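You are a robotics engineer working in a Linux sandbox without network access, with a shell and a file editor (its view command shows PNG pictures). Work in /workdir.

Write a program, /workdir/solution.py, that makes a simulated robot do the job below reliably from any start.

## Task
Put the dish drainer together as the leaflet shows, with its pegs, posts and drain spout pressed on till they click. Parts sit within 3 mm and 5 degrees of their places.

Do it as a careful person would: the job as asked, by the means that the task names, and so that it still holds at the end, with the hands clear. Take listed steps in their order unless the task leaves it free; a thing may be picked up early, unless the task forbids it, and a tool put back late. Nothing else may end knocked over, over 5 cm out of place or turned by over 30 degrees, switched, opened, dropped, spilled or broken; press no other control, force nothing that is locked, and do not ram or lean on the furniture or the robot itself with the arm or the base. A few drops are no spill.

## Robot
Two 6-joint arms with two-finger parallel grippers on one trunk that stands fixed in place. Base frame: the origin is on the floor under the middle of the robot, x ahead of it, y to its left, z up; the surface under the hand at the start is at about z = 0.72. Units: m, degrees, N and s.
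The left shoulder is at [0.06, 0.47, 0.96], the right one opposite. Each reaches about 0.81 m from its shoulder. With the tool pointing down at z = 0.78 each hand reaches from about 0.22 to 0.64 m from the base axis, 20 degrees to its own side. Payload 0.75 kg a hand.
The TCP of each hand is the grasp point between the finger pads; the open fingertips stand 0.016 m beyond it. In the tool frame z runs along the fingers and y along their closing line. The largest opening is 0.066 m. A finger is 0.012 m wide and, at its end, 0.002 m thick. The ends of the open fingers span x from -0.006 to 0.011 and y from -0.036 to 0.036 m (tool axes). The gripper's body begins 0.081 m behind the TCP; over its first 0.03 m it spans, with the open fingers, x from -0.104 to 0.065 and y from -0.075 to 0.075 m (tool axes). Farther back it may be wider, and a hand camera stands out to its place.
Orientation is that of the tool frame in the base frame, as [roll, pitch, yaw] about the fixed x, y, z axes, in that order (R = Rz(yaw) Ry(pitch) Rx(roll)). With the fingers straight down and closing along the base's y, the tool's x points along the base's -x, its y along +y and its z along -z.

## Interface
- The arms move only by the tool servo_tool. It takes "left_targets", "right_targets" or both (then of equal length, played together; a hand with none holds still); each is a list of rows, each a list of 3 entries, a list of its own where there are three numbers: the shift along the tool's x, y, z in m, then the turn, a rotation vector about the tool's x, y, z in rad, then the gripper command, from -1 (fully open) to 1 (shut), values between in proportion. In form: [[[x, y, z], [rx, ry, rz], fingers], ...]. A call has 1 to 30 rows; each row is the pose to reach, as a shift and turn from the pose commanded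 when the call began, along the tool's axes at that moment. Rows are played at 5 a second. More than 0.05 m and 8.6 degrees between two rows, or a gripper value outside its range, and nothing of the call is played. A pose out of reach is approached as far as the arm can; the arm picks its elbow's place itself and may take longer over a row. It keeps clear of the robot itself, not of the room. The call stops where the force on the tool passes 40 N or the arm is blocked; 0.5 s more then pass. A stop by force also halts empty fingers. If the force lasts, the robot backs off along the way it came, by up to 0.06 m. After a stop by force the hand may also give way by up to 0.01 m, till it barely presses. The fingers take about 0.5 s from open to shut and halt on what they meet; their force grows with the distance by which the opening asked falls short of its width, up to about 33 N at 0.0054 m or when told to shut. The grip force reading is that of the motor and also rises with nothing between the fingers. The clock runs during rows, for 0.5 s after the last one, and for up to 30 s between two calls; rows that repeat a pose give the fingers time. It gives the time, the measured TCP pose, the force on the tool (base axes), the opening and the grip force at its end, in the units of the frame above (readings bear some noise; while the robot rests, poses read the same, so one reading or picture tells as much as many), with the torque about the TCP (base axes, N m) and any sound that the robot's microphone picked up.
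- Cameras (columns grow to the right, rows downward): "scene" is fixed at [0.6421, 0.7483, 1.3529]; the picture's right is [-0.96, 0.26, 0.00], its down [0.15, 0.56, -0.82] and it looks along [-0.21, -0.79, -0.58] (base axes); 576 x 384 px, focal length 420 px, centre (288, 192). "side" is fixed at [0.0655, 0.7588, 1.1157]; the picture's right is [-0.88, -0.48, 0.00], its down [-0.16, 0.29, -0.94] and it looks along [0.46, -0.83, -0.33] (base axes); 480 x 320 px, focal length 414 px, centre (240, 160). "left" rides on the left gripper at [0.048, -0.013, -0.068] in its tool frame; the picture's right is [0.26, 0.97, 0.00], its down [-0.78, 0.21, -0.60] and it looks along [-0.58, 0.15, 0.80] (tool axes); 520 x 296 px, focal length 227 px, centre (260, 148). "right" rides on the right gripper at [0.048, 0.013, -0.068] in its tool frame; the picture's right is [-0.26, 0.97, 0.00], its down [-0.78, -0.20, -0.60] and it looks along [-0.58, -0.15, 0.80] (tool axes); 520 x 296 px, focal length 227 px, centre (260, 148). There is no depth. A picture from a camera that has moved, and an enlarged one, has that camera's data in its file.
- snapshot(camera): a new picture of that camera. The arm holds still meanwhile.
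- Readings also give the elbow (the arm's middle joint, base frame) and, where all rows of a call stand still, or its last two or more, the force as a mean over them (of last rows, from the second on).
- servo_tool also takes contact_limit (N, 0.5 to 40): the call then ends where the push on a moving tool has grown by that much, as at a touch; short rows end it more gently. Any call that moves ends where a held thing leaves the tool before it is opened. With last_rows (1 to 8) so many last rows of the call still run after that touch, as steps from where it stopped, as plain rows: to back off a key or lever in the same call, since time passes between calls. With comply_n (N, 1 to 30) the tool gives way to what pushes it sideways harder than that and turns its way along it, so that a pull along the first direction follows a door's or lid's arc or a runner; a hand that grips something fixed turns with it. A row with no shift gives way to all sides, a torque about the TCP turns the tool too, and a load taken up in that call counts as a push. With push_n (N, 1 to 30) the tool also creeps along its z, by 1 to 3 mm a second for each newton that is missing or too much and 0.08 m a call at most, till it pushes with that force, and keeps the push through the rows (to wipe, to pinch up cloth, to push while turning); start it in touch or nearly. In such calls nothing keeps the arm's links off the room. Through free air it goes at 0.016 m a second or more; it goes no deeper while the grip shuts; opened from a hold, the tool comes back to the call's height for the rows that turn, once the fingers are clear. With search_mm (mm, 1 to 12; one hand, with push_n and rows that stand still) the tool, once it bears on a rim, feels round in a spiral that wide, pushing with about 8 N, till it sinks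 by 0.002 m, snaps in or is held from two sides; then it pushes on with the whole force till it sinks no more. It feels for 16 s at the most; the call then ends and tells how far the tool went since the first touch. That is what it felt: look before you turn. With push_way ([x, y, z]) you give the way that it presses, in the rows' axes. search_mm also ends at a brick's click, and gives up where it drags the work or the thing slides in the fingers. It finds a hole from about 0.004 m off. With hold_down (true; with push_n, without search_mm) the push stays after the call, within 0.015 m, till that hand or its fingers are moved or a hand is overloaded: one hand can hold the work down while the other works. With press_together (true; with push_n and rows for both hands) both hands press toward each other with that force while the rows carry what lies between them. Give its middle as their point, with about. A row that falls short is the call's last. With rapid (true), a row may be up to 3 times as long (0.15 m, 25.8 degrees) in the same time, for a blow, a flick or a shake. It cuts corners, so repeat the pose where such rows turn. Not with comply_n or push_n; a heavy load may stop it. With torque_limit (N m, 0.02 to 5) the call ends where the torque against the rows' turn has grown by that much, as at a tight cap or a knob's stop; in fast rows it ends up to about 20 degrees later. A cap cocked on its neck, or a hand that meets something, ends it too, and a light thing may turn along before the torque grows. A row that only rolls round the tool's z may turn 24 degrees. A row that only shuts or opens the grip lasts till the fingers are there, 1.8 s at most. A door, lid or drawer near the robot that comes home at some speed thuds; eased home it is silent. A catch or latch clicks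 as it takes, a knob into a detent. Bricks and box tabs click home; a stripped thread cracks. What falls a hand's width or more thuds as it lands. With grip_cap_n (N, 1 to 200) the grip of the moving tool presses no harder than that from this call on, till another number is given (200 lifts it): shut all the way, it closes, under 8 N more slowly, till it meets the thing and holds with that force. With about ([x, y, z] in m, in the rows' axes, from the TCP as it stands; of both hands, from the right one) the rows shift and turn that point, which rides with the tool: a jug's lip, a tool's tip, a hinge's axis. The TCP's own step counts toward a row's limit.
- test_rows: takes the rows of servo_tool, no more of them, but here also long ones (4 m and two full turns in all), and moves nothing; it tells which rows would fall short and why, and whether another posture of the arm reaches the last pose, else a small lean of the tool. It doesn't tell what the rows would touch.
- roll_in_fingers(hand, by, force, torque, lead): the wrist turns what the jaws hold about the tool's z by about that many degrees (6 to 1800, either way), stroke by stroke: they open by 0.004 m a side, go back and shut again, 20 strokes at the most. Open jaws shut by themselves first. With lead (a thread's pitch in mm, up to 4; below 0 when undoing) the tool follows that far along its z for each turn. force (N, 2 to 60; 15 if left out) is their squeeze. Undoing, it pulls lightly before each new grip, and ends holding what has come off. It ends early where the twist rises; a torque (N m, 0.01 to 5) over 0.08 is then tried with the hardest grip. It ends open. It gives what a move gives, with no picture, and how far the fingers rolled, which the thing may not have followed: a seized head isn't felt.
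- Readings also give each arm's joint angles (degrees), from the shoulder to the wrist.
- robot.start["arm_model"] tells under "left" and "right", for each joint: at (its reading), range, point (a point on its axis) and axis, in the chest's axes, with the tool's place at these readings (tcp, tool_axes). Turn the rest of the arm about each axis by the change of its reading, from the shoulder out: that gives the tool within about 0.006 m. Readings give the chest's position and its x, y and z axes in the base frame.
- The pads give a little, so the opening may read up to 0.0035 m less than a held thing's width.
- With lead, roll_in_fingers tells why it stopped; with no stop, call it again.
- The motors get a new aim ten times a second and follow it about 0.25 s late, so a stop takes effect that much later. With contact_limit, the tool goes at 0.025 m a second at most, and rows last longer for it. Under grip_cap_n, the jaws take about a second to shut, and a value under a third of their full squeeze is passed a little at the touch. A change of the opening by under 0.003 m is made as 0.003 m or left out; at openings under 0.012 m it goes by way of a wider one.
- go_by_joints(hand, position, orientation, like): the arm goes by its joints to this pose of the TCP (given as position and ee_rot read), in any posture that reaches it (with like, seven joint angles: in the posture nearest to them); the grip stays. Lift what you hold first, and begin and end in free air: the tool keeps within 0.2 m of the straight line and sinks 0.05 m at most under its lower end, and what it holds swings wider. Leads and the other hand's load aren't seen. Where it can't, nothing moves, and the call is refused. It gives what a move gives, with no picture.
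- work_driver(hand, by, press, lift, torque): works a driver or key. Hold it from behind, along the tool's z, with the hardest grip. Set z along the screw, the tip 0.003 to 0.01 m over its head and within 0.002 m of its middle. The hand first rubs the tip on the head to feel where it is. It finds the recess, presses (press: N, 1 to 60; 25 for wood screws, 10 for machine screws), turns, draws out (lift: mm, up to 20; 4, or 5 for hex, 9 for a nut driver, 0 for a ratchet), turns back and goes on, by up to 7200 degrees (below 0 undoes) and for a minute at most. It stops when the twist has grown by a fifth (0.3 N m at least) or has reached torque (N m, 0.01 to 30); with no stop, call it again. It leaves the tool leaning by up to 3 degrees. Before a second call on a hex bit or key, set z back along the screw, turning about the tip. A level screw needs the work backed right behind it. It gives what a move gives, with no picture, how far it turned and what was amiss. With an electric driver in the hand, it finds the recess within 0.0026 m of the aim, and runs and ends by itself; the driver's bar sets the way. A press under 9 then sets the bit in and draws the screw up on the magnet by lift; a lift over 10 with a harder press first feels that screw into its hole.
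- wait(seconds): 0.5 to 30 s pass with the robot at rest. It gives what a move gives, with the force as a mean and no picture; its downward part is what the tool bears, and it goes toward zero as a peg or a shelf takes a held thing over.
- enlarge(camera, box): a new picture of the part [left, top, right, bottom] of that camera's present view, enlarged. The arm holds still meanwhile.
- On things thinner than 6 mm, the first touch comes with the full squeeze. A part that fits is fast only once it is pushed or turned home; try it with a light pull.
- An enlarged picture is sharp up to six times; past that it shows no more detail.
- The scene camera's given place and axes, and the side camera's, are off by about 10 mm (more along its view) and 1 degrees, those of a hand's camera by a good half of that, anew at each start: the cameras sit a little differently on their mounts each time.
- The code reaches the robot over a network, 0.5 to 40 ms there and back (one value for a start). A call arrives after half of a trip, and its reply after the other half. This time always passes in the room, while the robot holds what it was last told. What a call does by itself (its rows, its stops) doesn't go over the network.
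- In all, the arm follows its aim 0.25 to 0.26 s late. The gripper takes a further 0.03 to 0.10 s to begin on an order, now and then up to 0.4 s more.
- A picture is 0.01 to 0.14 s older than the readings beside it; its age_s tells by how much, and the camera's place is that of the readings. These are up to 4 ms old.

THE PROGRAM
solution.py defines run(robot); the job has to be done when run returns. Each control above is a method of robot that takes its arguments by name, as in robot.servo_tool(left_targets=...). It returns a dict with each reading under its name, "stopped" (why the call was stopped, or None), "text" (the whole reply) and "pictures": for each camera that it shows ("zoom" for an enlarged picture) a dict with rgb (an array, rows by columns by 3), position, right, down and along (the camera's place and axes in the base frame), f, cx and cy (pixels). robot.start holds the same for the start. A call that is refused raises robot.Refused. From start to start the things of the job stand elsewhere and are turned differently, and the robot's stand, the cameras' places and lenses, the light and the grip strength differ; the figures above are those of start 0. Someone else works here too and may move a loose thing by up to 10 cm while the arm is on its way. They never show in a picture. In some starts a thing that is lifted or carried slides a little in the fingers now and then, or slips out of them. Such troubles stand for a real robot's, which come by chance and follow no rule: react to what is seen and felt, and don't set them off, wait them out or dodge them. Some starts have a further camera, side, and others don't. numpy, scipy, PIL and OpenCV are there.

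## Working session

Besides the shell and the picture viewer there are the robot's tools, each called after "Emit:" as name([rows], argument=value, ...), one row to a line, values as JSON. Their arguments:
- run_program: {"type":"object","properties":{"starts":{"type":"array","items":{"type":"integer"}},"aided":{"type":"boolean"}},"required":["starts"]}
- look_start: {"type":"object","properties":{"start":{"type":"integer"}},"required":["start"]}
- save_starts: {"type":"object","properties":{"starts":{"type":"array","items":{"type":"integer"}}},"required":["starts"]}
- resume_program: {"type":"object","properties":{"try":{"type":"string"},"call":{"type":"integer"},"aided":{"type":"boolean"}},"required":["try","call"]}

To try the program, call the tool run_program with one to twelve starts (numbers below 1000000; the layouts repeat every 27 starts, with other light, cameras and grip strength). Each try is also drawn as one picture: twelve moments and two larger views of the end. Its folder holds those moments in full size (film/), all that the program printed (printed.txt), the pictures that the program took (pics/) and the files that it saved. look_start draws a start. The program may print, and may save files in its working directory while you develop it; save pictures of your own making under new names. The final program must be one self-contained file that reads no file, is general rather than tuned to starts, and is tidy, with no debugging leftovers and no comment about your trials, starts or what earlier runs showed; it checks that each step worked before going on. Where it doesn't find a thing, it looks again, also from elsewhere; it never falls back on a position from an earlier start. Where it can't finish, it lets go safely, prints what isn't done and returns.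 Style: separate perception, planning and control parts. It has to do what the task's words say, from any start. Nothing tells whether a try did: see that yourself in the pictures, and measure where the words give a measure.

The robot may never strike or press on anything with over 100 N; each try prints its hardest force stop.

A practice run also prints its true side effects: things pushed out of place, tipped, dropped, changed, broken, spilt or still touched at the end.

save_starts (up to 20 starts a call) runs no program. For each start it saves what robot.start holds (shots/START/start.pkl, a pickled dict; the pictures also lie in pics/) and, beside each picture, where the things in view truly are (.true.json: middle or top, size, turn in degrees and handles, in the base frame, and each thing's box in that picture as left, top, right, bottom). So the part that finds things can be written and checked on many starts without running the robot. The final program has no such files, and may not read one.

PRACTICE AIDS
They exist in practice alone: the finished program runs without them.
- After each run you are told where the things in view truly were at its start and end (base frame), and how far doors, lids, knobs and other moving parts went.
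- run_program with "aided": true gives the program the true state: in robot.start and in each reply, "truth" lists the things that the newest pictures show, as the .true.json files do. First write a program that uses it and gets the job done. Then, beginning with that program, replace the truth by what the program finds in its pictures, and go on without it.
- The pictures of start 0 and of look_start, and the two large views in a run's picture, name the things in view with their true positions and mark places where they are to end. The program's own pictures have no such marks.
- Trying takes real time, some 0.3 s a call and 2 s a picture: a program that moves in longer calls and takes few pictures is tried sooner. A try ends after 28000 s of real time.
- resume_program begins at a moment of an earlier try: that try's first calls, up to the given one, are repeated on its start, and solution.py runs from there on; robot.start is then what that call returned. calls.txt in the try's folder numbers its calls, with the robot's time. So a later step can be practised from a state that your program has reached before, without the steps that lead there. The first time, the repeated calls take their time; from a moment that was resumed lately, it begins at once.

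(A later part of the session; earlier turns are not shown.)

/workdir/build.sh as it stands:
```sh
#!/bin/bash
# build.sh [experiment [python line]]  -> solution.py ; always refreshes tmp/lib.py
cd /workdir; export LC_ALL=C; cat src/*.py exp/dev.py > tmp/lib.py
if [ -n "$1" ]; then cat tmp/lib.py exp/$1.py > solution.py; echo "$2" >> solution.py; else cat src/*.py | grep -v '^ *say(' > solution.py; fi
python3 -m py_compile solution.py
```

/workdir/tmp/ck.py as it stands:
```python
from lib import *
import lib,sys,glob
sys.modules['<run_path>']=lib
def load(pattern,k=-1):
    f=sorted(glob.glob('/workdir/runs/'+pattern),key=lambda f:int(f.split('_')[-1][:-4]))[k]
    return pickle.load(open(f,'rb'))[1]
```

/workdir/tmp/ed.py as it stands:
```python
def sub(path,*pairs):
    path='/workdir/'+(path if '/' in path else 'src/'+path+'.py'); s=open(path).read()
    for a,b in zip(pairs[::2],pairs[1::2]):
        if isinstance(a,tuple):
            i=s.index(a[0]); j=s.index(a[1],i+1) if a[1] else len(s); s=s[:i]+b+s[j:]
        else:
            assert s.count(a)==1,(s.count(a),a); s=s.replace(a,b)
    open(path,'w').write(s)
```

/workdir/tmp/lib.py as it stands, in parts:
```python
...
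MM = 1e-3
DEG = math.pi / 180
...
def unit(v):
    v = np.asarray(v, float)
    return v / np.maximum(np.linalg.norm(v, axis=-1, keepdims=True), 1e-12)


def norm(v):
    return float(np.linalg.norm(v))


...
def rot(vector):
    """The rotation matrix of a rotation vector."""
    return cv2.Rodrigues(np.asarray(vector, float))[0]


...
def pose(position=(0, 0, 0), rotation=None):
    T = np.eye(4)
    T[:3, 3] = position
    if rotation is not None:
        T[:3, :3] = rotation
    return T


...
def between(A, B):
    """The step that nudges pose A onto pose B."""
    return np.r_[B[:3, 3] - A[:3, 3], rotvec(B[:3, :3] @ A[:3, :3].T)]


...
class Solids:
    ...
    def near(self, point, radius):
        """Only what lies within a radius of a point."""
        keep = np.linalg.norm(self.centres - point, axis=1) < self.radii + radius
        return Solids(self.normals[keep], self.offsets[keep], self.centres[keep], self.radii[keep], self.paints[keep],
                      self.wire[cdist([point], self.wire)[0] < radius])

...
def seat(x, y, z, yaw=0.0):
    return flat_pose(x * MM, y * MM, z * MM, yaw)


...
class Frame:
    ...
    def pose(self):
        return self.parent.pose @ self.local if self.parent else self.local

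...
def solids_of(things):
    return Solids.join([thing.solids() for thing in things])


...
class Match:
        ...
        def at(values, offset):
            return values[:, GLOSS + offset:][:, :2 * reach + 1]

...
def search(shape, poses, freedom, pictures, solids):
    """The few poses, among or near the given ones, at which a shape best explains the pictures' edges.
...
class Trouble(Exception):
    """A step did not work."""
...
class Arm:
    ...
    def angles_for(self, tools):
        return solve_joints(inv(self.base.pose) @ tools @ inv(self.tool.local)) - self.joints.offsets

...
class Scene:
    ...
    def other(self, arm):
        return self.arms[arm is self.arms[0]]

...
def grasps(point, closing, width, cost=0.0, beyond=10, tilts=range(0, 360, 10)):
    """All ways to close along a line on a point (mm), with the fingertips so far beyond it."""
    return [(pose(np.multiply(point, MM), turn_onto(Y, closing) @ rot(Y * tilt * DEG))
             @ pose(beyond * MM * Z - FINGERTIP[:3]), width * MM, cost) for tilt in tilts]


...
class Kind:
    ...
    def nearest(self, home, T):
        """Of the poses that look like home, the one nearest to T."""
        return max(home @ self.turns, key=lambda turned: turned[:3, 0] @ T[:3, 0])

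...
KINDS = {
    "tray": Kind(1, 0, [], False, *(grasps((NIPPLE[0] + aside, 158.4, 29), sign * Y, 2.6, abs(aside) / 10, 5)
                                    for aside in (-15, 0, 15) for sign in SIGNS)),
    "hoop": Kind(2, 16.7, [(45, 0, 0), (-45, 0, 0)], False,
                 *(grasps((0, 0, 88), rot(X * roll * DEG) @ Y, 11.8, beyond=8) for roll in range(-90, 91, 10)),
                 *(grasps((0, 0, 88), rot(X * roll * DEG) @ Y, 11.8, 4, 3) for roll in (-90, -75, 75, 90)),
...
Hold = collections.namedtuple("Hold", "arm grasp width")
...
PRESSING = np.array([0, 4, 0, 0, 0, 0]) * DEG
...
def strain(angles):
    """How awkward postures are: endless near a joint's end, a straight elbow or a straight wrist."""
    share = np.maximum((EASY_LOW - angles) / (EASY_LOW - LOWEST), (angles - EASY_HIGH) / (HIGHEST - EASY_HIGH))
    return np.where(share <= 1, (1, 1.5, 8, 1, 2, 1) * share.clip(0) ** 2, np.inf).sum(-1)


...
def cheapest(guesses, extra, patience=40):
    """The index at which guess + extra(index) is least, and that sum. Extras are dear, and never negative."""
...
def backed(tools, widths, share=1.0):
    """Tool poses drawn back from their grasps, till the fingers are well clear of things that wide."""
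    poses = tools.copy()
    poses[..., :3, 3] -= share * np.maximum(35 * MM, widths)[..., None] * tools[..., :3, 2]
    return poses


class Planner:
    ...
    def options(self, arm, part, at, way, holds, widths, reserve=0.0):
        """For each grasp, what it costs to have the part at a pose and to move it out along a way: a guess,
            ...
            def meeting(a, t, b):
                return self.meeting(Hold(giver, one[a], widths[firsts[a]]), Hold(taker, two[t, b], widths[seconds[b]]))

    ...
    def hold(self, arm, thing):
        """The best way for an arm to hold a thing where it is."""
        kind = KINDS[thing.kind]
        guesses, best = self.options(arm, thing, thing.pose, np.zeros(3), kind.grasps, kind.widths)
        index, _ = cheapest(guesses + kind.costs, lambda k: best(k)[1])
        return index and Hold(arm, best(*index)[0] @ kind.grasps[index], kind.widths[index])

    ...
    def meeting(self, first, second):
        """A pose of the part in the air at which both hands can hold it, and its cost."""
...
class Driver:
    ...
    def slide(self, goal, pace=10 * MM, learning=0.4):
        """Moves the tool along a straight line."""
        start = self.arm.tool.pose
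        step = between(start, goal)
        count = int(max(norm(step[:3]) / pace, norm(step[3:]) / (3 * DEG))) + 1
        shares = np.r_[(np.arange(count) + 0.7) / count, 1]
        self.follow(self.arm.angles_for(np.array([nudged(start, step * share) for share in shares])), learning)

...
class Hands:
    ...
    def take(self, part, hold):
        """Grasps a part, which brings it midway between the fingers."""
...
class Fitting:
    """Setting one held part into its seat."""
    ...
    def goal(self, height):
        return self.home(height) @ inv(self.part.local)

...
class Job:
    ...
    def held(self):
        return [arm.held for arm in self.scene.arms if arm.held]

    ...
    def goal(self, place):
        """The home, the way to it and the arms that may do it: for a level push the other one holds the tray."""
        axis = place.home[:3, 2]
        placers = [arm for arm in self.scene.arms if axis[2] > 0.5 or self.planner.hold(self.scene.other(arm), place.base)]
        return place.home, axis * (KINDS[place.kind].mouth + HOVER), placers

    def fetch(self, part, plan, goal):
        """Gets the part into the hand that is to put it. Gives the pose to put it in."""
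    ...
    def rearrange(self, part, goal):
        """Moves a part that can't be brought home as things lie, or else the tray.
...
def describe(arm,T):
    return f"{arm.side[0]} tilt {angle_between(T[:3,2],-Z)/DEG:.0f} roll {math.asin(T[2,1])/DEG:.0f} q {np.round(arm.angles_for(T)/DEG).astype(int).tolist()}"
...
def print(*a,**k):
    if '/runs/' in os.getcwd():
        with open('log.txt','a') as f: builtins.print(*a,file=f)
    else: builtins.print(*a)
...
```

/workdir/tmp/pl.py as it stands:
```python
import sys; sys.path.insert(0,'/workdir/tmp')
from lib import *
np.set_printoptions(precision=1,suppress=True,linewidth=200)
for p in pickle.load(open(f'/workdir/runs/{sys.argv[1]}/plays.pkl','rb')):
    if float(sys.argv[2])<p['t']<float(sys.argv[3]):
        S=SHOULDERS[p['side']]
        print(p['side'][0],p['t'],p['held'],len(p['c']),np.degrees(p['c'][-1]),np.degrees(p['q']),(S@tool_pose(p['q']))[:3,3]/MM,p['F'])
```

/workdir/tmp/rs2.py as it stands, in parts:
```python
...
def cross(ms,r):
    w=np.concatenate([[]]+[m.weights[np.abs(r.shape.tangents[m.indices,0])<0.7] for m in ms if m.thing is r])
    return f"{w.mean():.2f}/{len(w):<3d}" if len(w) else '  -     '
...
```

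```bash
cd /workdir && ls runs/055_start2613/ck_* | xargs -n1 basename | tr '\n' ' '; python3 tmp/pl.py 055_start2613 795 816; echo; python3 tmp/pl.py 055_start2613 1050 1190 | cut -c1-170; sed -n 1,48p src/b_arm.py
```

```text
ck_0hoop_190.pkl ck_0hoop_918.pkl ck_10post_1476.pkl ck_11post_1566.pkl ck_12post_1635.pkl ck_13post_1721.pkl ck_14rail_1796.pkl ck_15rail_1872.pkl ck_1hoop_1027.pkl ck_1hoop_1073.pkl ck_1hoop_1215.pkl ck_1hoop_267.pkl ck_1hoop_345.pkl ck_1hoop_957.pkl ck_1hoop_991.pkl ck_2hoop_383.pkl ck_3hoop_462.pkl ck_4peg_540.pkl ck_5peg_646.pkl ck_6peg_730.pkl ck_7cup_809.pkl ck_8divider_1110.pkl ck_9spout_1251.pkl ck_9spout_1277.pkl ck_9spout_1285.pkl ck_9spout_1293.pkl ck_9spout_1312.pkl ck_9spout_1332.pkl ck_9spout_1339.pkl ck_9spout_1346.pkl ck_9spout_1363.pkl l 797.2 None 3 [-43.1  57.2  35.1   7.7  91.6 139. ] [-43.5  57.5  35.7   7.6  91.7 138.7] [489.9  98.5 856.7] [-1.2  0.   2.6]
l 797.9 None 1 [-43.   55.9  35.4   7.8  91.4 139.1] [-43.5  57.6  35.8   7.8  91.5 138.8] [490.3  99.  855.7] [-2.   0.9 -1.5]
l 798.6 None 1 [-43.   55.8  35.6   7.7  91.2 138.9] [-43.5  57.6  35.8   7.8  91.6 138.8] [490.2  99.1 855.9] [-2.3  2.2 -0.7]
l 799.3 None 1 [-42.9  55.8  35.8   7.7  91.1 138.9] [-43.4  57.4  36.7   7.8  90.9 138.9] [490.1  99.9 852.6] [ 10.2 -11.2  -0.6]
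l 801.1 None 5 [-42.8  57.6  39.1   7.5  87.5 139.1] [-43.1  57.5  40.7   7.6  86.8 139. ] [490.2 103.3 830.8] [-1.1  0.1  2.8]
l 802.3 None 3 [-42.9  56.7  39.4   7.5  87.2 139.1] [-43.1  57.6  40.7   7.5  86.8 139. ] [490.  103.3 830.3] [ 4.4 -4.5  0.3]
l 804.9 hoop 1 [-44.8  65.8  23.2  11.1  98.3 138. ] [-44.6  64.3  27.7  10.8  95.9 137.7] [490.9  97.1 831.7] [-6.9  6.8  1.2]
l 805.6 hoop 1 [-44.8  65.6  23.3  11.1  98.4 138.2] [-44.6  65.2  25.9  10.8  97.2 137.8] [490.9  97.  831.8] [-9.7 10.1  1.4]
l 806.4 hoop 1 [-44.9  65.8  22.8  11.1  98.7 138.2] [-44.6  65.6  25.2  10.9  97.6 137.8] [490.9  97.  831.8] [-8.9  9.7  0. ]
l 807.1 hoop 1 [-45.   65.7  22.7  11.2  98.8 138.2] [-44.7  65.8  24.7  11.1  98.1 137.9] [490.4  96.9 832.1] [-9.5 10.6  0. ]
l 808.2 hoop 1 [-45.   64.2  23.4  11.   98.6 138.2] [-44.8  65.2  26.   11.1  97.4 137.7] [489.8  97.5 831.9] [ 13.1 -12.3  -1.6]
l 809.3 hoop 3 [-45.   64.2  23.4  11.   98.6 138.2] [-44.8  65.3  25.7  11.   97.7 137.8] [489.3  97.4 832.1] [ 6.8 -6.2 -2. ]
l 810.4 hoop 3 [-45.   64.2  23.4  11.   98.6 138.2] [-44.8  64.6  27.5  10.9  96.4 137.7] [488.7  97.1 830.2] [ 8.5 -7.7 -2.9]
l 811.5 None 3 [-44.8  64.   25.4  11.   97.3 137.9] [-44.8  64.2  29.2  10.9  95.3 137.6] [487.7  98.2 824.9] [ 8.3 -8.8 -1.9]
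l 812.7 None 3 [-44.8  63.7  27.1  11.   96.2 137.8] [-44.8  64.5  28.4  10.9  96.1 137.6] [487.2  98.3 826.7] [-5.8  5.9 -0.5]
r 813.8 None 3 [27.3 46.8 70.8 44.  53.4 89.6] [27.4 48.6 70.7 43.6 53.7 89.9] [ 517.  -108.7  807.2] [ 2.2  0.4 -2.3]

l 1052.8 None 3 [-43.3  57.   35.7   7.4  91.1 139.1] [-43.2  56.9  37.5   7.3  90.2 138.8] [490.6 100.3 853.6] [ 2.6 -2.6  2. ]
l 1054.6 None 5 [-43.   57.5  38.8   7.5  87.6 139. ] [-43.2  57.6  40.1   7.4  87.2 138.9] [490.1 101.2 833.1] [-2.   1.3  2.9]
l 1055.3 None 1 [-42.8  56.1  39.1   7.5  87.4 139.1] [-43.2  57.7  40.    7.5  87.1 138.9] [490.4 101.3 832.8] [ 2.1 -2.3 -1.5]
l 1056.0 None 1 [-42.7  56.   39.4   7.4  87.2 138.9] [-43.1  57.6  40.4   7.3  86.9 139. ] [490.6 102.3 831.7] [ 10.6 -10.6  -0.9]
l 1056.8 None 1 [-42.8  56.   39.6   7.5  87.2 138.9] [-43.   57.5  40.6   7.3  86.7 139. ] [490.7 102.6 831.2] [ 10.1 -10.2  -1.7]
l 1057.9 None 3 [-43.   56.7  39.1   7.4  87.3 139. ] [-43.   57.5  40.6   7.3  86.7 139. ] [490.7 102.7 831.2] [ 6.5 -7.   0.8]
l 1060.2 hoop 1 [-44.8  64.2  25.9  10.5  96.4 137.9] [-44.4  63.2  29.6  10.1  94.5 137.8] [490.9  96.7 832.2] [-8.6  9.4  0.6]
l 1061.0 hoop 1 [-44.8  64.1  25.8  10.5  96.6 138.1] [-44.4  63.6  28.8  10.1  95.1 137.9] [490.8  96.7 832.4] [-8.7 10.5 -0.8]
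l 1061.7 hoop 1 [-44.9  64.3  25.3  10.6  96.9 138. ] [-44.4  63.6  28.8  10.1  95.1 137.9] [490.8  96.7 832.4] [-8.8 10.3 -0.4]
l 1062.4 hoop 1 [-44.9  64.5  24.9  10.7  97.1 138. ] [-44.5  64.   28.1  10.4  95.7 137.9] [490.5  96.6 832.7] [-9.7 11.4 -0.7]
l 1063.1 hoop 1 [-44.8  64.5  24.8  10.5  97.2 138. ] [-44.5  64.4  27.1  10.4  96.4 138. ] [490.4  96.5 833. ] [-10.3  10.6   0.1]
l 1064.2 hoop 3 [-44.8  64.5  24.8  10.5  97.2 138. ] [-44.6  64.3  27.4  10.4  96.1 137.7] [490.5  96.2 832.8] [-1.6  2.4  1.8]
l 1065.3 hoop 3 [-44.8  64.5  24.8  10.5  97.2 138. ] [-44.6  64.6  26.9  10.4  96.5 137.9] [490.3  96.2 832.7] [-10.7  10.9   0.2]
l 1066.4 None 3 [-44.7  64.   24.8  10.6  97.4 137.9] [-44.6  64.6  26.6  10.4  96.9 137.9] [489.8  96.9 833.8] [-7.3  6.4 -1.2]
l 1067.6 None 3 [-44.7  64.1  24.5  10.6  97.9 137.9] [-44.6  64.4  27.1  10.4  96.6 137.8] [489.7  97.  833.7] [ 5.2 -4.8 -0.8]
r 1068.7 None 3 [29.9 44.9 66.1 38.9 56.  98.6] [30.  46.7 65.8 38.6 56.8 98.9] [516.7 -86.4 845.3] [-5.9 -2.8 -1.3]
r 1078.0 None 28 [31.2 51.6 64.  14.5 75.2  5. ] [31.  52.4 63.7 14.3 75.6  4.8] [ 468.7 -168.5  773.9] [-0.3  0.8  2.1]
r 1079.2 None 3 [31.9 52.9 64.7 14.6 73.6  5.6] [31.5 53.3 65.  14.5 73.5  5. ] [ 463.3 -166.5  759.4] [1.9 0.  2.6]
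r 1079.9 None 1 [31.9 53.1 64.  14.6 74.   5.7] [31.6 53.7 64.7 14.4 73.8  5.4] [ 462.2 -166.6  756.7] [-8.2 -5.5  3.2]
r 1081.6 None 5 [32.6 55.2 64.5 15.1 71.8  5.6] [32.2 55.8 64.7 14.7 72.6  5.6] [ 455.5 -164.2  737.9] [-4.9 -5.7  7.1]
r 1082.3 None 1 [32.7 55.2 64.8 15.2 71.6  5.4] [32.2 55.8 64.7 14.7 72.6  5.7] [ 455.6 -164.2  737.9] [-2.4 -3.5  7.8]
r 1083.0 None 1 [32.7 55.3 64.8 15.3 71.3  5.2] [32.2 55.8 64.7 14.7 72.6  5.7] [ 455.6 -164.2  737.9] [-8.6 -7.9  9.6]
r 1083.8 None 1 [32.8 55.3 64.8 15.4 71.1  5.1] [32.1 55.8 64.7 14.8 72.6  5.6] [ 455.7 -164.   737.9] [-1.4 -4.1 10.8]
r 1084.5 None 1 [32.8 55.3 64.8 15.5 70.9  5. ] [32.1 55.8 64.7 14.8 72.6  5.6] [ 455.8 -163.9  737.9] [-2.5 -4.1 10.3]
r 1085.2 None 1 [32.9 55.3 64.9 15.6 70.7  4.9] [32.1 55.8 64.7 14.9 72.6  5.6] [ 455.8 -163.9  737.9] [-8.1 -7.3 12.2]
r 1086.3 None 3 [32.4 54.8 64.6 15.4 71.3  5.3] [32.2 55.9 64.7 15.1 71.5  5.4] [ 458.  -161.1  736.6] [2.5 0.6 1.9]
r 1087.0 spout 1 [32.5 53.9 64.9 15.4 70.8  5.6] [32.2 55.9 64.7 15.2 71.5  5.4] [ 458.1 -160.7  736.5] [ 1.3  0.6 -1.4]
r 1087.7 spout 1 [32.5 53.1 65.1 15.3 71.3  5.8] [32.2 55.6 64.7 15.2 71.8  5.4] [ 457.8 -160.8  739.1] [ 7.2  4.  -5.2]
r 1088.5 spout 1 [32.6 52.3 65.2 15.2 71.9  6. ] [32.3 54.7 64.7 15.1 72.2  5.8] [ 459.3 -159.4  747.2] [ 9.3  5.3 -5.1]
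r 1089.2 spout 1 [32.3 51.5 65.3 15.1 72.5  6.2] [32.3 53.7 65.5 15.1 72.5  5.8] [ 457.7 -160.1  753.5] [ 9.9  6.8 -4.3]
r 1090.4 spout 3 [32.6 49.9 65.5 15.3 73.3  6.5] [32.3 52.  65.6 15.  73.3  6.4] [ 459.7 -158.4  768.3] [10.   4.7 -4.5]
l 1094.2 None 3 [-44.7  63.6  25.6  10.6  97.3 137.8] [-44.6  64.   28.   10.4  96.1 137.8] [489.   97.  832.6] [ 7.9 -7.5  0.2]
r 1095.3 spout 3 [32.7 50.6 65.4 15.4 72.9  6.3] [32.4 51.9 65.6 15.1 73.1  6.4] [ 460.2 -157.6  768.8] [ 0.4  0.5 -0.2]
l 1100.4 None 3 [-44.7  63.5  25.9  10.6  97.1 137.8] [-44.6  64.   28.1  10.4  96.1 137.8] [488.8  97.1 832.9] [ 5.7 -5.   0.1]
r 1101.5 spout 3 [32.7 50.6 65.4 15.4 72.5  6.3] [32.4 52.  65.4 15.1 73.2  6.4] [ 460.3 -156.6  769.6] [-6.7 -4.1  0.2]
l 1106.5 None 3 [-44.7  63.4  26.   10.6  97.1 137.8] [-44.6  63.9  28.2  10.4  96.1 137.8] [488.6  97.1 833. ] [ 4.3 -5.  -0.6]
r 1107.7 spout 3 [32.8 50.6 65.1 15.5 72.7  6.3] [32.5 52.  65.2 15.2 72.7  6.4] [ 462.6 -154.6  770.3] [ 4.4  1.7 -0.6]
r 1118.5 spout 31 [ 23.2  26.6 110.6  16.5  38.5  98. ] [ 23.5  28.2 110.2  16.2  38.9  97.9] [ 418.9 -276.   775.6] [ 4.6  2.4 -4. ]
r 1120.2 spout 5 [ 23.   32.1 110.5  18.4  34.8  95.2] [ 23.3  32.6 110.4  18.4  34.9  95.2] [ 416.8 -276.8  745.2] [0.2 0.8 2.6]
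r 1120.9 spout 1 [ 23.1  32.4 110.3  18.7  34.4  95. ] [ 23.3  33.  110.4  18.4  34.9  95.3] [ 415.6 -277.5  742. ] [-2.8 -0.7  2.5]
r 1121.6 spout 1 [ 23.   32.7 110.3  18.7  34.2  94.8] [ 23.3  33.3 110.4  18.5  34.8  95.1] [ 415.1 -277.9  740.4] [-3.3 -0.5  3. ]
r 1122.3 spout 1 [ 22.9  33.  110.3  18.8  34.   94.7] [ 23.2  33.5 110.4  18.6  34.6  94.9] [ 415.4 -278.3  738.8] [-4.1 -1.3  3.4]
r 1123.1 spout 1 [ 22.8  33.3 110.3  18.9  33.7  94.7] [ 23.   33.7 110.4  18.7  34.2  94.6] [ 416.5 -279.3  737.3] [-2.2 -0.4  2.8]
r 1124.2 spout 3 [ 22.8  33.3 110.3  18.9  33.7  94.7] [ 23.   33.7 110.4  18.7  34.2  94.8] [ 416.4 -279.7  737.1] [-4.  -1.8  2.7]
r 1125.3 spout 3 [ 22.8  33.3 110.3  18.9  33.7  94.7] [ 23.   33.8 110.4  18.6  34.3  94.9] [ 416.1 -279.9  736.7] [-2.8 -0.8  1.4]
r 1126.4 None 3 [ 23.   32.7 110.4  18.7  33.9  95. ] [ 23.   33.8 110.4  18.7  34.2  94.8] [ 416.5 -279.8  736.7] [-0.3 -0.4 -0.1]
r 1128.3 None 7 [ 21.7  26.6 111.5  16.4  38.3  96.8] [ 22.   28.5 111.1  16.2  38.5  96.8] [ 418.1 -287.8  770.3] [ 4.8  1.9 -5. ]
r 1131.1 None 3 [ 22.2  27.9 110.6  16.4  38.9  97.2] [ 22.   28.6 110.9  16.2  39.2  97.1] [ 416.8 -287.8  770.2] [-4.3 -2.9  0.1]
r 1132.4 None 3 [ 22.8  30.  110.3  17.   37.   96.4] [ 22.4  30.4 110.8  16.8  37.   96.6] [ 417.5 -285.   758. ] [-3.  -1.5  2.3]
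r 1134.1 None 5 [ 23.4  33.7 109.5  18.7  34.4  95. ] [ 23.   34.1 110.1  18.5  34.6  95.1] [ 416.3 -280.   735.8] [-4.  -1.6  3.3]
r 1134.8 None 1 [ 23.5  33.6 109.4  18.6  34.5  95.4] [ 23.1  34.1 109.9  18.5  34.6  95.1] [ 416.6 -279.1  735.7] [-4.6 -2.1  2. ]
r 1135.9 None 3 [ 23.2  33.  109.7  18.7  34.5  95.1] [ 23.1  34.1 109.9  18.6  34.7  95. ] [ 416.5 -278.9  735.8] [-1.2 -1.4  0. ]
r 1136.8 spout 1 [ 23.2  31.6 110.   18.3  35.2  95.7] [ 23.1  33.5 109.9  18.3  35.5  95.5] [ 416.5 -278.7  740.6] [ 4.4  2.1 -4.4]
r 1137.5 spout 1 [ 23.2  30.8 110.1  17.9  35.8  96.1] [ 23.   32.8 110.   18.4  35.7  95.4] [ 417.8 -277.9  745.2] [ 5.   2.6 -5.4]
r 1138.3 spout 1 [ 23.3  30.  110.2  17.4  36.6  96.8] [ 23.   31.8 110.3  17.8  36.5  96.2] [ 416.  -279.1  750.8] [ 4.   1.3 -5.5]
r 1139.1 spout 1 [ 23.2  29.3 109.7  17.   37.3  97.3] [ 23.1  31.2 110.1  16.9  37.7  97.1] [ 415.7 -280.   755.1] [-0.5 -0.3 -5.6]
r 1140.2 spout 3 [ 23.2  27.2 109.8  15.8  39.6  98.7] [ 23.   28.8 110.1  16.2  39.4  97.8] [ 417.4 -279.5  771.6] [ 3.7  2.  -4.1]
l 1143.8 None 3 [-44.8  63.   26.7  10.6  96.8 137.7] [-44.7  63.4  29.4  10.4  95.5 137.7] [487.4  97.4 831.9] [ 8.4 -8.3 -0.8]
r 1145.0 spout 3 [ 23.2  27.7 109.9  16.1  39.3  98.2] [ 23.   28.7 110.1  16.1  39.5  97.8] [ 417.3 -279.8  772.1] [-0.1  0.2 -1.7]
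l 1150.0 None 3 [-44.8  62.9  27.3  10.6  96.5 137.7] [-44.7  63.5  29.6  10.4  95.7 137.7] [486.3  98.5 830.3] [-4.6  5.8 -2.2]
r 1151.1 spout 3 [ 23.2  27.7 109.9  16.   39.4  98.3] [ 23.1  28.8 110.1  16.   39.5  97.9] [ 417.5 -279.5  772.1] [ 1.  -0.4 -0.9]
l 1155.9 None 3 [-44.8  62.9  27.4  10.6  96.6 137.7] [-44.7  63.4  29.5  10.4  95.9 137.6] [485.9  98.6 831.2] [-4.3  4.7 -1.1]
r 1157.1 spout 3 [ 23.2  27.7 109.9  16.   39.4  98.3] [ 23.1  28.7 110.1  16.   39.5  97.9] [ 417.6 -279.4  772.3] [-1.4  0.3 -0.6]
r 1159.7 spout 3 [ 23.2  28.1 110.2  16.2  39.   98.3] [ 23.1  28.8 110.   16.   39.3  98.2] [ 418.4 -279.3  771.8] [-1.6 -1.4  2.3]
r 1161.3 spout 4 [ 23.2  32.5 110.1  18.3  35.3  95.7] [ 23.1  33.1 110.2  18.   35.7  96. ] [ 415.2 -279.5  742.4] [-3.3 -1.   2.9]
r 1162.0 spout 1 [ 23.2  32.9 110.   18.5  35.   95.5] [ 23.1  33.5 110.1  18.3  35.5  95.5] [ 414.7 -279.3  739.7] [-4.  -1.   3.3]
r 1162.7 spout 1 [ 23.2  33.2 110.1  18.7  34.5  95.2] [ 23.1  33.6 110.1  18.5  34.8  95.5] [ 416.8 -278.8  738.8] [-1.8 -0.5  3.2]
r 1163.4 spout 1 [ 23.1  33.6 110.   19.   34.1  94.7] [ 23.1  34.  110.1  18.6  34.6  95.4] [ 416.1 -278.9  736.3] [-2.3 -0.3  3.2]
r 1164.5 spout 3 [ 23.1  33.6 110.   19.   34.1  94.7] [ 23.1  34.  110.1  19.   34.5  94.7] [ 416.2 -278.4  736.4] [-3.7 -0.7  2.2]
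r 1165.7 spout 3 [ 23.1  33.6 110.   19.   34.1  94.7] [ 23.1  34.  110.1  18.9  34.6  94.7] [ 416.1 -278.5  736.2] [-3.2 -2.   2.6]
r 1166.8 None 3 [ 23.2  32.9 110.   19.1  34.3  94.6] [ 23.1  34.  110.1  18.8  34.4  94.7] [ 416.5 -278.6  736. ] [ 1.1 -1.1 -2.1]
r 1168.7 None 7 [ 22.   26.8 111.1  16.6  38.7  96.5] [ 22.1  28.8 110.7  16.9  39.   96. ] [ 417.7 -285.4  770. ] [ 3.9  2.6 -5.1]
r 1171.6 None 4 [ 21.3  27.  111.9  19.2  38.   94.1] [ 21.6  28.6 111.8  19.   37.9  94.2] [ 415.8 -286.3  768.5] [ 5.4  2.8 -4.1]
r 1172.9 None 3 [ 22.   29.9 111.1  19.7  36.8  94. ] [ 21.7  30.3 111.5  19.3  37.1  94.2] [ 414.7 -286.3  757.7] [-5.1 -2.7  2.7]
r 1173.6 None 1 [ 22.1  29.6 111.1  19.8  36.7  93.9] [ 21.9  30.3 111.2  19.4  37.2  94.1] [ 415.5 -284.2  758.8] [-5.2 -2.5  1.8]
r 1175.3 None 5 [ 23.   33.5 110.2  20.7  33.9  93.3] [ 22.7  34.  110.7  20.7  34.2  93.4] [ 414.6 -279.1  735.5] [-4.9 -2.5  3.9]
r 1176.0 None 1 [ 23.1  32.4 110.1  20.5  34.1  93.7] [ 22.8  34.  110.6  20.7  34.   93.4] [ 414.6 -278.1  735.2] [-0.2 -1.7 -2.7]
r 1176.7 None 1 [ 23.   32.1 110.1  20.4  34.2  93.7] [ 22.8  34.  110.2  20.4  34.6  93.4] [ 416.  -277.6  736.4] [-0.6 -0.5 -3.9]
r 1177.8 None 3 [ 22.9  32.8 110.1  20.4  34.4  93.5] [ 22.8  34.  110.1  20.4  34.5  93.4] [ 416.6 -277.1  736.9] [-1.2 -1.4  0.2]
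r 1178.5 spout 1 [ 22.9  31.3 110.3  19.9  34.9  94.2] [ 22.8  33.1 110.2  20.1  34.9  93.6] [ 417.8 -277.   742.7] [ 5.9  2.5 -4.1]
r 1179.3 spout 1 [ 23.1  30.6 110.3  19.5  35.6  94.7] [ 22.8  32.5 110.2  19.6  35.6  94.2] [ 417.8 -277.2  746.8] [ 4.6  0.4 -4.5]
r 1180.0 spout 1 [ 23.   29.9 110.4  19.1  36.3  95.3] [ 22.8  31.8 110.2  19.2  36.5  94.6] [ 417.3 -277.3  751.8] [ 3.6  0.8 -4.7]
r 1180.7 spout 1 [ 23.   29.1 110.5  18.7  37.   95.8] [ 22.8  31.1 110.2  18.8  37.2  95.4] [ 417.2 -277.4  756.2] [ 4.4  1.4 -4.7]
r 1181.8 spout 3 [ 22.9  27.  110.1  17.6  39.1  97.2] [ 22.8  28.9 110.2  17.8  39.1  96.6] [ 417.4 -277.7  771.1] [ 3.6  0.6 -4.1]


# =============================================================================
# Arm kinematics, in the frame of the arm's shoulder.
# =============================================================================

SHOULDERS = {"left": pose((0.06, 0.47, 0.96)), "right": pose((0.06, -0.47, 0.96))}
UPPER_ARM, FOREARM, HAND = np.array([0.05955, 0, 0.3]), 0.3, 0.19974
FLANGE = pose(X * HAND, rot(Y * math.pi / 2))
JOINT_AXES = (Z, Y, Y, X, Y, X)
JOINT_ORIGINS = (pose(), pose(), pose(UPPER_ARM, rot(-Y * math.pi / 2)), pose(X * FOREARM), pose(), pose())


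def link_frames(joints):
    """The poses of the six links and, last, of the tool."""
    frames = [pose()]
    for origin, axis, angle in zip(JOINT_ORIGINS, JOINT_AXES, joints):
        frames.append(frames[-1] @ origin @ pose(rotation=rot(axis * angle)))
    return frames[1:] + [frames[-1] @ FLANGE]


def tool_pose(joints):
    return link_frames(joints)[-1]


def jacobian(joints, point):
    """How a point that rides with the tool shifts and turns with each joint."""
    frames = np.array(link_frames(joints)[:6])
    axes = np.einsum("kij,kj->ki", frames[:, :3, :3], JOINT_AXES)
    return np.c_[np.cross(axes, point - frames[:, :3, 3]), axes].T


def solve_joints(tools):
    """Joint angles for one tool pose or a stack of them; NaN where out of reach."""
    wrist = tools[..., :3, 3] - HAND * tools[..., :3, 2]
    span, upper = np.linalg.norm(wrist, axis=-1), norm(UPPER_ARM)
    with np.errstate(invalid="ignore"):
        at_shoulder = np.arccos((upper ** 2 + span ** 2 - FOREARM ** 2) / (2 * upper * span))
        at_elbow = np.arccos((upper ** 2 + FOREARM ** 2 - span ** 2) / (2 * upper * FOREARM))
    waist = np.arctan2(wrist[..., 1], wrist[..., 0])
    rise = np.arcsin(wrist[..., 2] / span) + at_shoulder
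    shoulder = math.atan2(UPPER_ARM[2], UPPER_ARM[0]) - rise
    dip = math.pi - at_elbow - rise
    along = np.stack([np.cos(waist) * np.cos(dip), np.sin(waist) * np.cos(dip), -np.sin(dip)], -1)
    across = np.stack([-np.sin(waist), np.cos(waist), 0 * waist], -1)
    M = np.stack([along, across, np.cross(along, across)], -2) @ tools[..., :3, :3] @ FLANGE[:3, :3].T
    return np.stack([waist, shoulder, dip - shoulder + math.pi / 2, np.arctan2(M[..., 1, 0], -M[..., 2, 0]),
                     np.arccos(np.clip(M[..., 0, 0], -1, 1)), np.arctan2(M[..., 0, 1], M[..., 0, 2])], -1)
```

```bash
cd /workdir/tmp && grep -n "\.hold(\|any_hold(\|\.options(\|\.hindrance(" ../src/*.py ../exp/dev.py | cut -c1-190; sed -n 140,200p ../exp/dev.py
```

```text
../src/k_plan.py:121:            takes = {arm: self.options(arm, part, part.pose if at is None else at, Z * LIFT, holds, widths) for arm in arms}
../src/k_plan.py:123:        puts = {arm: self.options(arm, part, home, way, holds, widths, reserve) for arm in placers}
../src/k_plan.py:184:        if not (hold := holds[0] if holds else self.any_hold(part)):
../src/k_plan.py:198:        choices = (self.options(arm, part, at, way, kind.grasps, kind.widths) for arm in arms)
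../src/k_plan.py:204:        hold, family, choices = self.any_hold(tray), scene.family(tray), [(math.inf, None)]
../src/k_plan.py:211:                    roundabout = 20 + self.hindrance(part, part.pose, Z * LIFT, scene.arms)
../src/k_plan.py:212:                    roundabout += self.hindrance(part, move @ home, way, placers)
../src/k_plan.py:220:        guesses, best = self.options(arm, thing, thing.pose, np.zeros(3), kind.grasps, kind.widths)
../src/k_plan.py:224:    def any_hold(self, thing):
../src/k_plan.py:225:        return next(filter(None, (self.hold(arm, thing) for arm in self.scene.arms if not arm.held)), None)
../src/n_skill.py:290:            hold = self.hands.planner.hold(helper.arm, self.base)
../src/p_task.py:182:        placers = [arm for arm in self.scene.arms if axis[2] > 0.5 or self.planner.hold(self.scene.other(arm), place.base)]
    DBG['merits']=[]
wrap_method(Scene,'follow',_follow)
_glance0=Hands.review
def _glance(self,part,*a,**k):
    T=part.local; r=_glance0(self,part,*a,**k); d=between(inv(T)@PINCH,inv(part.local)@PINCH)
    if norm(d[:3])>2*MM or angle_between(T[:3,2],part.local[:3,2])>3.5*DEG: print(stamp(),'SLID',part.kind,d[:3]/MM,d[3:]/DEG,sys._getframe(1).f_code.co_name)
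    return r
Hands.review=_glance
import sys
def before(cls,name,fn):
    f=getattr(cls,name)
    def g(self,*a,**k): fn(self,*a,**k); return f(self,*a,**k)
    setattr(cls,name,g)
before(Lookout,'scan',lambda self,spot,*a,**k: print(stamp(),'scan',np.array(spot),np.array(a),k))
before(Job,'fetch',lambda self,part,plan,goal: print(stamp(),'=====',part.kind,f'{plan.cost:.0f}',describe_plan(part,plan)))
def _filled(self,r,place):
    p=min((t for t in self.scene.kit if t.kind==place.kind),key=lambda t:norm(place.offset(t)[:3,3])); d=between(pose(),place.offset(p))
    print(stamp(),'DONE' if place.done() else 'NOT YET',place.kind,d[:3]/MM,d[3:]/DEG,truth_of(p))
wrap_method(Job,'fill',_filled)

def _sees(self,r,a):
    print(stamp(),'SEES',a.side,r,support(DBG['m'],a.fingers),'table %.4f'%self.table.pose[2,3],'base',between(SHOULDERS[a.side],a.base.pose)[:3]/MM,'cam',(a.camera.local[:3,3]-LENSES[a.side])/MM)
wrap_method(Scene,'sees_fingers',_sees)
before(Job,'rearrange',lambda self,part,goal: print(stamp(),'REARRANGE',part.kind,part.middle/MM,part.pose[:3,2],self.planner.caution))
```

```bash
cd /workdir/tmp && python3 - <<'E'
from ed import sub
sub('k_plan','''    def options(self, arm, part, at, way, holds, widths, reserve=0.0):
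        """For each grasp, what it costs to have the part at a pose and to move it out along a way: a guess,
        and a function that gives the best turn of the part and what the things around add to the guess."""
''','''    def options(self, arm, part, at, way, holds, widths, reserve=0.0, then=None):
        """For each grasp, what it costs to have the part at a pose and to move it out along a way, or on to a pose
        close by: a guess, and a function that gives the best turn of the part and what the things around add to it."""
''','''        obstacles = solids_of(self.scene.obstacles(part)).near(at[:3, 3], 0.45)
''','''        if then is not None:
            later = then @ turns[:, None] @ holds
            costs += strain(arm.angles_for(later) + reserve) + 0.3 * strain(arm.angles_for(backed(later, widths)))
        obstacles = solids_of(self.scene.obstacles(part)).near(at[:3, 3], 0.45)
''','''        reserve = PRESSING * kind.clicks * home[2, 2]
        puts = {arm: self.options(arm, part, home, way, holds, widths, reserve) for arm in placers}
''','''        puts = {arm: self.options(arm, part, home, way, holds, widths, reserve_for(kind, home)) for arm in placers}
''',('    def hold(self, arm, thing):','    def meeting(self'),'''    def hold(self, arms, thing, home=None):
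        """The best way for one of the arms to hold a thing where it is and, if that is nearly home, to finish the way."""
        kind, choices = KINDS[thing.kind], [(math.inf, None)]
        reserve = 0.0 if home is None else reserve_for(kind, home)
        for arm in arms:
            guesses, best = self.options(arm, thing, thing.pose, np.zeros(3), kind.grasps, kind.widths, reserve, home)
            index, cost = cheapest(guesses + kind.costs, lambda k: best(k)[1])
            choices.append((cost, index and Hold(arm, best(*index)[0] @ kind.grasps[index], kind.widths[index])))
        return min(choices, key=lambda choice: choice[0])[1]

    def any_hold(self, thing):
        return self.hold([arm for arm in self.scene.arms if not arm.held], thing)

''','''def tightness(gap''','''def reserve_for(kind, home):
    """How much farther the joints must be able to go, to press a part down till it clicks."""
    return PRESSING * kind.clicks * home[2, 2]


def tightness(gap''','''class Planner:
''','''def within_reach(arm, tool):
    """A pose of the tool, leant towards the shoulder as far as it takes to keep the elbow bent."""
    axis = unit(np.cross(tool[:3, 2], tool[:3, 3] - arm.base.pose[:3, 3]))
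    leans = np.array([pose(tool[:3, 3], rot(axis * lean * DEG) @ tool[:3, :3]) for lean in range(0, 16, 2)])
    return leans[np.argmax(arm.angles_for(leans)[:, 2] > 25 * DEG)]


class Planner:
''')
sub('n_skill','planner.hold(helper.arm, self.base)','planner.hold([helper.arm], self.base)',
'driver.slide(backed(arm.tool.pose, width), 7 * MM)','driver.slide(within_reach(arm, backed(arm.tool.pose, width)), 7 * MM)')
sub('p_task','self.planner.hold(self.scene.other(arm), place.base)]','self.planner.hold([self.scene.other(arm)], place.base)]',
('        part, plan = min(((part, self.planner.plan(part, *goal))','        fitting = Fitting('),'''        base = place.base.pose
        if entered:
            part, target = entered, self.take_again(entered, goal)
        else:
            part, plan = min(((part, self.planner.plan(part, *goal)) for part in parts),
                             key=lambda choice: choice[1].cost + norm(choice[0].middle - place.home[:3, 3]))
            if not plan.first:
                return self.rearrange(part, goal)
            target = self.fetch(part, plan, goal)
''','''    def move_aside(self''','''    def take_again(self, part, goal):
        """Gets hold of a part that has entered its seat. Gives the pose to put it in."""
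        home, _, placers = goal
        target = KINDS[part.kind].nearest(home, part.pose)
        if part not in self.held():
            if not (hold := self.planner.hold(placers, part, target)):
                raise Trouble(f"there is no room to set the {part.kind} right")
            self.hands.take(part, hold)
        return target

    def move_aside(self''')
sub('g_scene','''        due = 0.68 if len(pictures)''','''        if any(other.kind == thing.kind and norm(other.middle - thing.middle) < 10 * MM for other in self.obstacles(thing)):
            return 0  # That is its twin.
        due = 0.68 if len(pictures)''')
E
cd .. && ./build.sh main "MAXT=8" && cd tmp && cat > rz.py <<'E'
from ck import *
import os
for f in sorted(glob.glob('/workdir/runs/055_*/ck_*.pkl')+glob.glob('/workdir/runs/051_*/ck_*.pkl')):
    job=pickle.load(open(f,'rb'))[1]; idx=int(re.search(r'ck_(\d+)',f)[1]); place=job.places[idx]; part=place.part
    if not part or job.held(): continue
    pl=job.planner; pl.caution=1.0; goal=job.goal(place); old=pl.plan(part,*goal); target=KINDS[part.kind].nearest(goal[0],part.pose); new=pl.hold(goal[2],part,target)
    d=lambda h: h and describe(h.arm,part.pose@h.grasp).split(' q')[0]+' w%.0f el %.0f>%.0f'%(h.width/MM,h.arm.angles_for(part.pose@h.grasp)[2]/DEG,h.arm.angles_for(target@h.grasp)[2]/DEG)
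    print(f[14:].replace('start',''),'|',d(old.first),'H' if old.second else '','|',d(new))
job=load('055_start2613/ck_9spout_1277.pkl'); a=job.scene.arms[0]; T=backed(a.tool.pose,np.array(0.0107)); W=within_reach(a,T)
print(a.angles_for(T)/DEG,a.angles_for(W)/DEG,between(T,W)[3:]/DEG)
E
timeout 550 python3 -u rz.py
```

```text
051_1757/ck_0hoop_1201.pkl | r tilt 26 roll 26 w12 el 57>62  | r tilt 26 roll 26 w12 el 57>62
051_1757/ck_3hoop_536.pkl | l tilt 11 roll 5 w12 el 60>51  | l tilt 11 roll 5 w12 el 60>51
051_1782/ck_0hoop_1432.pkl | r tilt 25 roll 25 w12 el 56>63  | r tilt 25 roll 25 w12 el 56>63
051_1782/ck_0hoop_1819.pkl | r tilt 17 roll -17 w12 el 50>55  | r tilt 17 roll 17 w12 el 47>53
051_1782/ck_0hoop_288.pkl | r tilt 11 roll -5 w12 el 48>58  | r tilt 11 roll -5 w12 el 48>58
051_1782/ck_0hoop_327.pkl | r tilt 18 roll -15 w12 el 65>57  | r tilt 18 roll -15 w12 el 65>57
051_1782/ck_2hoop_514.pkl | l tilt 18 roll 15 w12 el 61>54  | l tilt 18 roll -15 w12 el 59>52
051_1782/ck_8divider_1599.pkl | r tilt 2 roll 1 w11 el 57>58  | r tilt 2 roll 1 w11 el 57>58
051_1843/ck_5peg_772.pkl | r tilt 0 roll -0 w16 el 57>57  | r tilt 0 roll -0 w16 el 57>57
051_1905/ck_0hoop_280.pkl | l tilt 6 roll -6 w12 el 60>66  | l tilt 6 roll -6 w12 el 60>66
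051_1905/ck_0hoop_398.pkl | r tilt 27 roll -25 w12 el 53>62  | r tilt 45 roll 45 w12 el 63>68
051_1905/ck_2hoop_1233.pkl | l tilt 5 roll -5 w12 el 77>82  | l tilt 25 roll -25 w12 el 91>94
051_1905/ck_3hoop_571.pkl | l tilt 5 roll -5 w12 el 83>87  | l tilt 5 roll -5 w12 el 83>87
051_1934/ck_3hoop_529.pkl | l tilt 11 roll 5 w12 el 58>49  | l tilt 11 roll 5 w12 el 58>49
051_1934/ck_3hoop_571.pkl | l tilt 10 roll 3 w12 el 53>49  | l tilt 10 roll 3 w12 el 53>49
051_1934/ck_3hoop_609.pkl | l tilt 15 roll -15 w12 el 50>59  | l tilt 25 roll -25 w12 el 61>68
051_1934/ck_6peg_932.pkl | r tilt 0 roll -0 w16 el 79>79  | r tilt 0 roll -0 w16 el 79>79
051_1963/ck_2hoop_436.pkl | l tilt 19 roll 16 w12 el 57>64  | l tilt 26 roll -26 w12 el 58>64
051_1991/ck_1hoop_1118.pkl | l tilt 5 roll -5 w12 el 48>36  | r tilt 25 roll -25 w12 el 46>55
051_1991/ck_1hoop_1159.pkl | l tilt 12 roll 7 w12 el 56>50  | r tilt 20 roll -17 w12 el 47>53
051_1991/ck_1hoop_1304.pkl | l tilt 5 roll 5 w12 el 58>66  | l tilt 15 roll -15 w12 el 68>74
051_1991/ck_2hoop_1077.pkl | l tilt 5 roll 5 w12 el 59>50  | l tilt 18 roll -15 w12 el 60>51
051_2020/ck_3hoop_1099.pkl | l tilt 15 roll -15 w12 el 79>84  | l tilt 25 roll -25 w12 el 86>91
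055_2141/ck_1hoop_1346.pkl | r tilt 5 roll -5 w12 el 51>61  | r tilt 25 roll 25 w12 el 74>80
055_2141/ck_3hoop_1392.pkl | l tilt 5 roll -5 w12 el 76>69  | l tilt 5 roll 5 w12 el 65>57
055_2141/ck_3hoop_654.pkl | l tilt 5 roll -5 w12 el 74>68  | l tilt 5 roll -5 w12 el 74>68
055_2141/ck_9spout_1425.pkl | r tilt 14 roll -0 w17 el 123>121  | r tilt 4 roll 0 w17 el 120>117
055_2411/ck_0hoop_396.pkl | r tilt 5 roll 5 w12 el 68>60  | r tilt 5 roll 5 w12 el 68>60
055_2411/ck_3hoop_644.pkl | l tilt 4 roll -4 w12 el 74>68  | l tilt 4 roll -4 w12 el 74>68
055_2438/ck_2hoop_1228.pkl | l tilt 5 roll -5 w12 el 62>70  | l tilt 25 roll -25 w12 el 83>88
055_2438/ck_2hoop_1263.pkl | l tilt 5 roll 5 w12 el 53>42  | r tilt 25 roll 25 w12 el 66>73
055_2438/ck_2hoop_905.pkl | l tilt 6 roll -6 w12 el 54>43  | r tilt 16 roll -16 w12 el 56>64
055_2482/ck_0hoop_1303.pkl | r tilt 16 roll 16 w12 el 75>81  | r tilt 26 roll 26 w12 el 84>89
055_2482/ck_2hoop_521.pkl | l tilt 5 roll 5 w12 el 69>61  | l tilt 5 roll 5 w12 el 69>61
055_2482/ck_2hoop_558.pkl | l tilt 4 roll 4 w12 el 68>61  | l tilt 4 roll 4 w12 el 68>61
055_2482/ck_2hoop_599.pkl | l tilt 4 roll 4 w12 el 68>61  | l tilt 4 roll 4 w12 el 68>61
055_2490/ck_2hoop_1162.pkl | l tilt 5 roll 5 w12 el 92>87  | l tilt 5 roll -5 w12 el 84>78
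055_2490/ck_2hoop_547.pkl | l tilt 5 roll -5 w12 el 83>78  | l tilt 15 roll -15 w12 el 75>68
055_2490/ck_2hoop_585.pkl | l tilt 6 roll 6 w12 el 81>76  | l tilt 6 roll 6 w12 el 81>76
055_2490/ck_3hoop_1195.pkl | l tilt 5 roll -5 w12 el 97>92  | l tilt 5 roll -5 w12 el 91>86
055_2512/ck_1hoop_384.pkl | l tilt 15 roll -15 w12 el 98>102  | l tilt 25 roll -25 w12 el 104>108
055_2549/ck_0hoop_375.pkl | l tilt 4 roll -4 w12 el 78>84  | l tilt 4 roll -4 w12 el 78>84
055_2549/ck_0hoop_843.pkl | l tilt 5 roll -5 w12 el 85>90  | l tilt 5 roll -5 w12 el 78>83
055_2549/ck_1hoop_1373.pkl | l tilt 5 roll 5 w12 el 93>98  | l tilt 25 roll -25 w12 el 105>109
055_2549/ck_3hoop_890.pkl | l tilt 15 roll -15 w12 el 109>112  | l tilt 25 roll -25 w12 el 113>116
055_2591/ck_3hoop_1150.pkl | l tilt 18 roll 15 w12 el 63>55  | l tilt 18 roll -15 w12 el 61>53
055_2613/ck_0hoop_918.pkl | l tilt 11 roll 4 w12 el 57>49  | l tilt 11 roll 4 w12 el 57>49
055_2613/ck_1hoop_1027.pkl | l tilt 11 roll 5 w12 el 55>46  | l tilt 25 roll -15 w12 el 57>48
055_2613/ck_1hoop_1073.pkl | l tilt 5 roll -5 w12 el 41>23  | l tilt 25 roll -15 w12 el 58>48
055_2613/ck_1hoop_1215.pkl | l tilt 5 roll -5 w12 el 41>24  | l tilt 25 roll -15 w12 el 58>49
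055_2613/ck_1hoop_345.pkl | l tilt 14 roll -14 w12 el 62>56  | l tilt 11 roll -4 w12 el 64>58
055_2613/ck_1hoop_957.pkl | l tilt 5 roll -5 w12 el 40>24  | l tilt 25 roll -15 w12 el 57>48
055_2613/ck_1hoop_991.pkl | l tilt 5 roll -5 w12 el 40>23  | l tilt 25 roll -15 w12 el 57>48
055_2623/ck_0hoop_351.pkl | r tilt 11 roll 4 w12 el 61>55  | r tilt 11 roll -4 w12 el 63>57
055_2623/ck_13post_1774.pkl | r tilt 0 roll 0 w8 el 106>106  | r tilt 0 roll 0 w8 el 106>106
055_2623/ck_13post_1829.pkl | r tilt 0 roll 0 w8 el 106>106  | r tilt 0 roll 0 w8 el 106>106
055_2623/ck_1hoop_486.pkl | l tilt 18 roll -15 w12 el 64>55  | r tilt 15 roll -15 w12 el 50>60
055_2655/ck_0hoop_313.pkl | l tilt 14 roll 14 w12 el 57>49  | l tilt 14 roll 14 w12 el 57>49
055_2655/ck_3hoop_1181.pkl | l tilt 4 roll -4 w12 el 74>69  | l tilt 4 roll -4 w12 el 74>69
055_2655/ck_3hoop_1222.pkl | l tilt 5 roll -5 w12 el 75>69  | l tilt 5 roll 5 w12 el 66>58
055_2697/ck_0hoop_1171.pkl | r tilt 25 roll 25 w12 el 57>64  | r tilt 25 roll 25 w12 el 57>64
055_2697/ck_0hoop_1215.pkl | r tilt 25 roll 25 w12 el 57>64  | r tilt 25 roll 25 w12 el 57>64
055_2697/ck_2hoop_1822.pkl | l tilt 7 roll -7 w12 el 68>72  | l tilt 7 roll 7 w12 el 70>73
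[-45.02    nan    nan    nan    nan    nan] [-45.06  57.89  33.32  10.45  93.   137.43] [-2.69 -2.92 -0.47]
```

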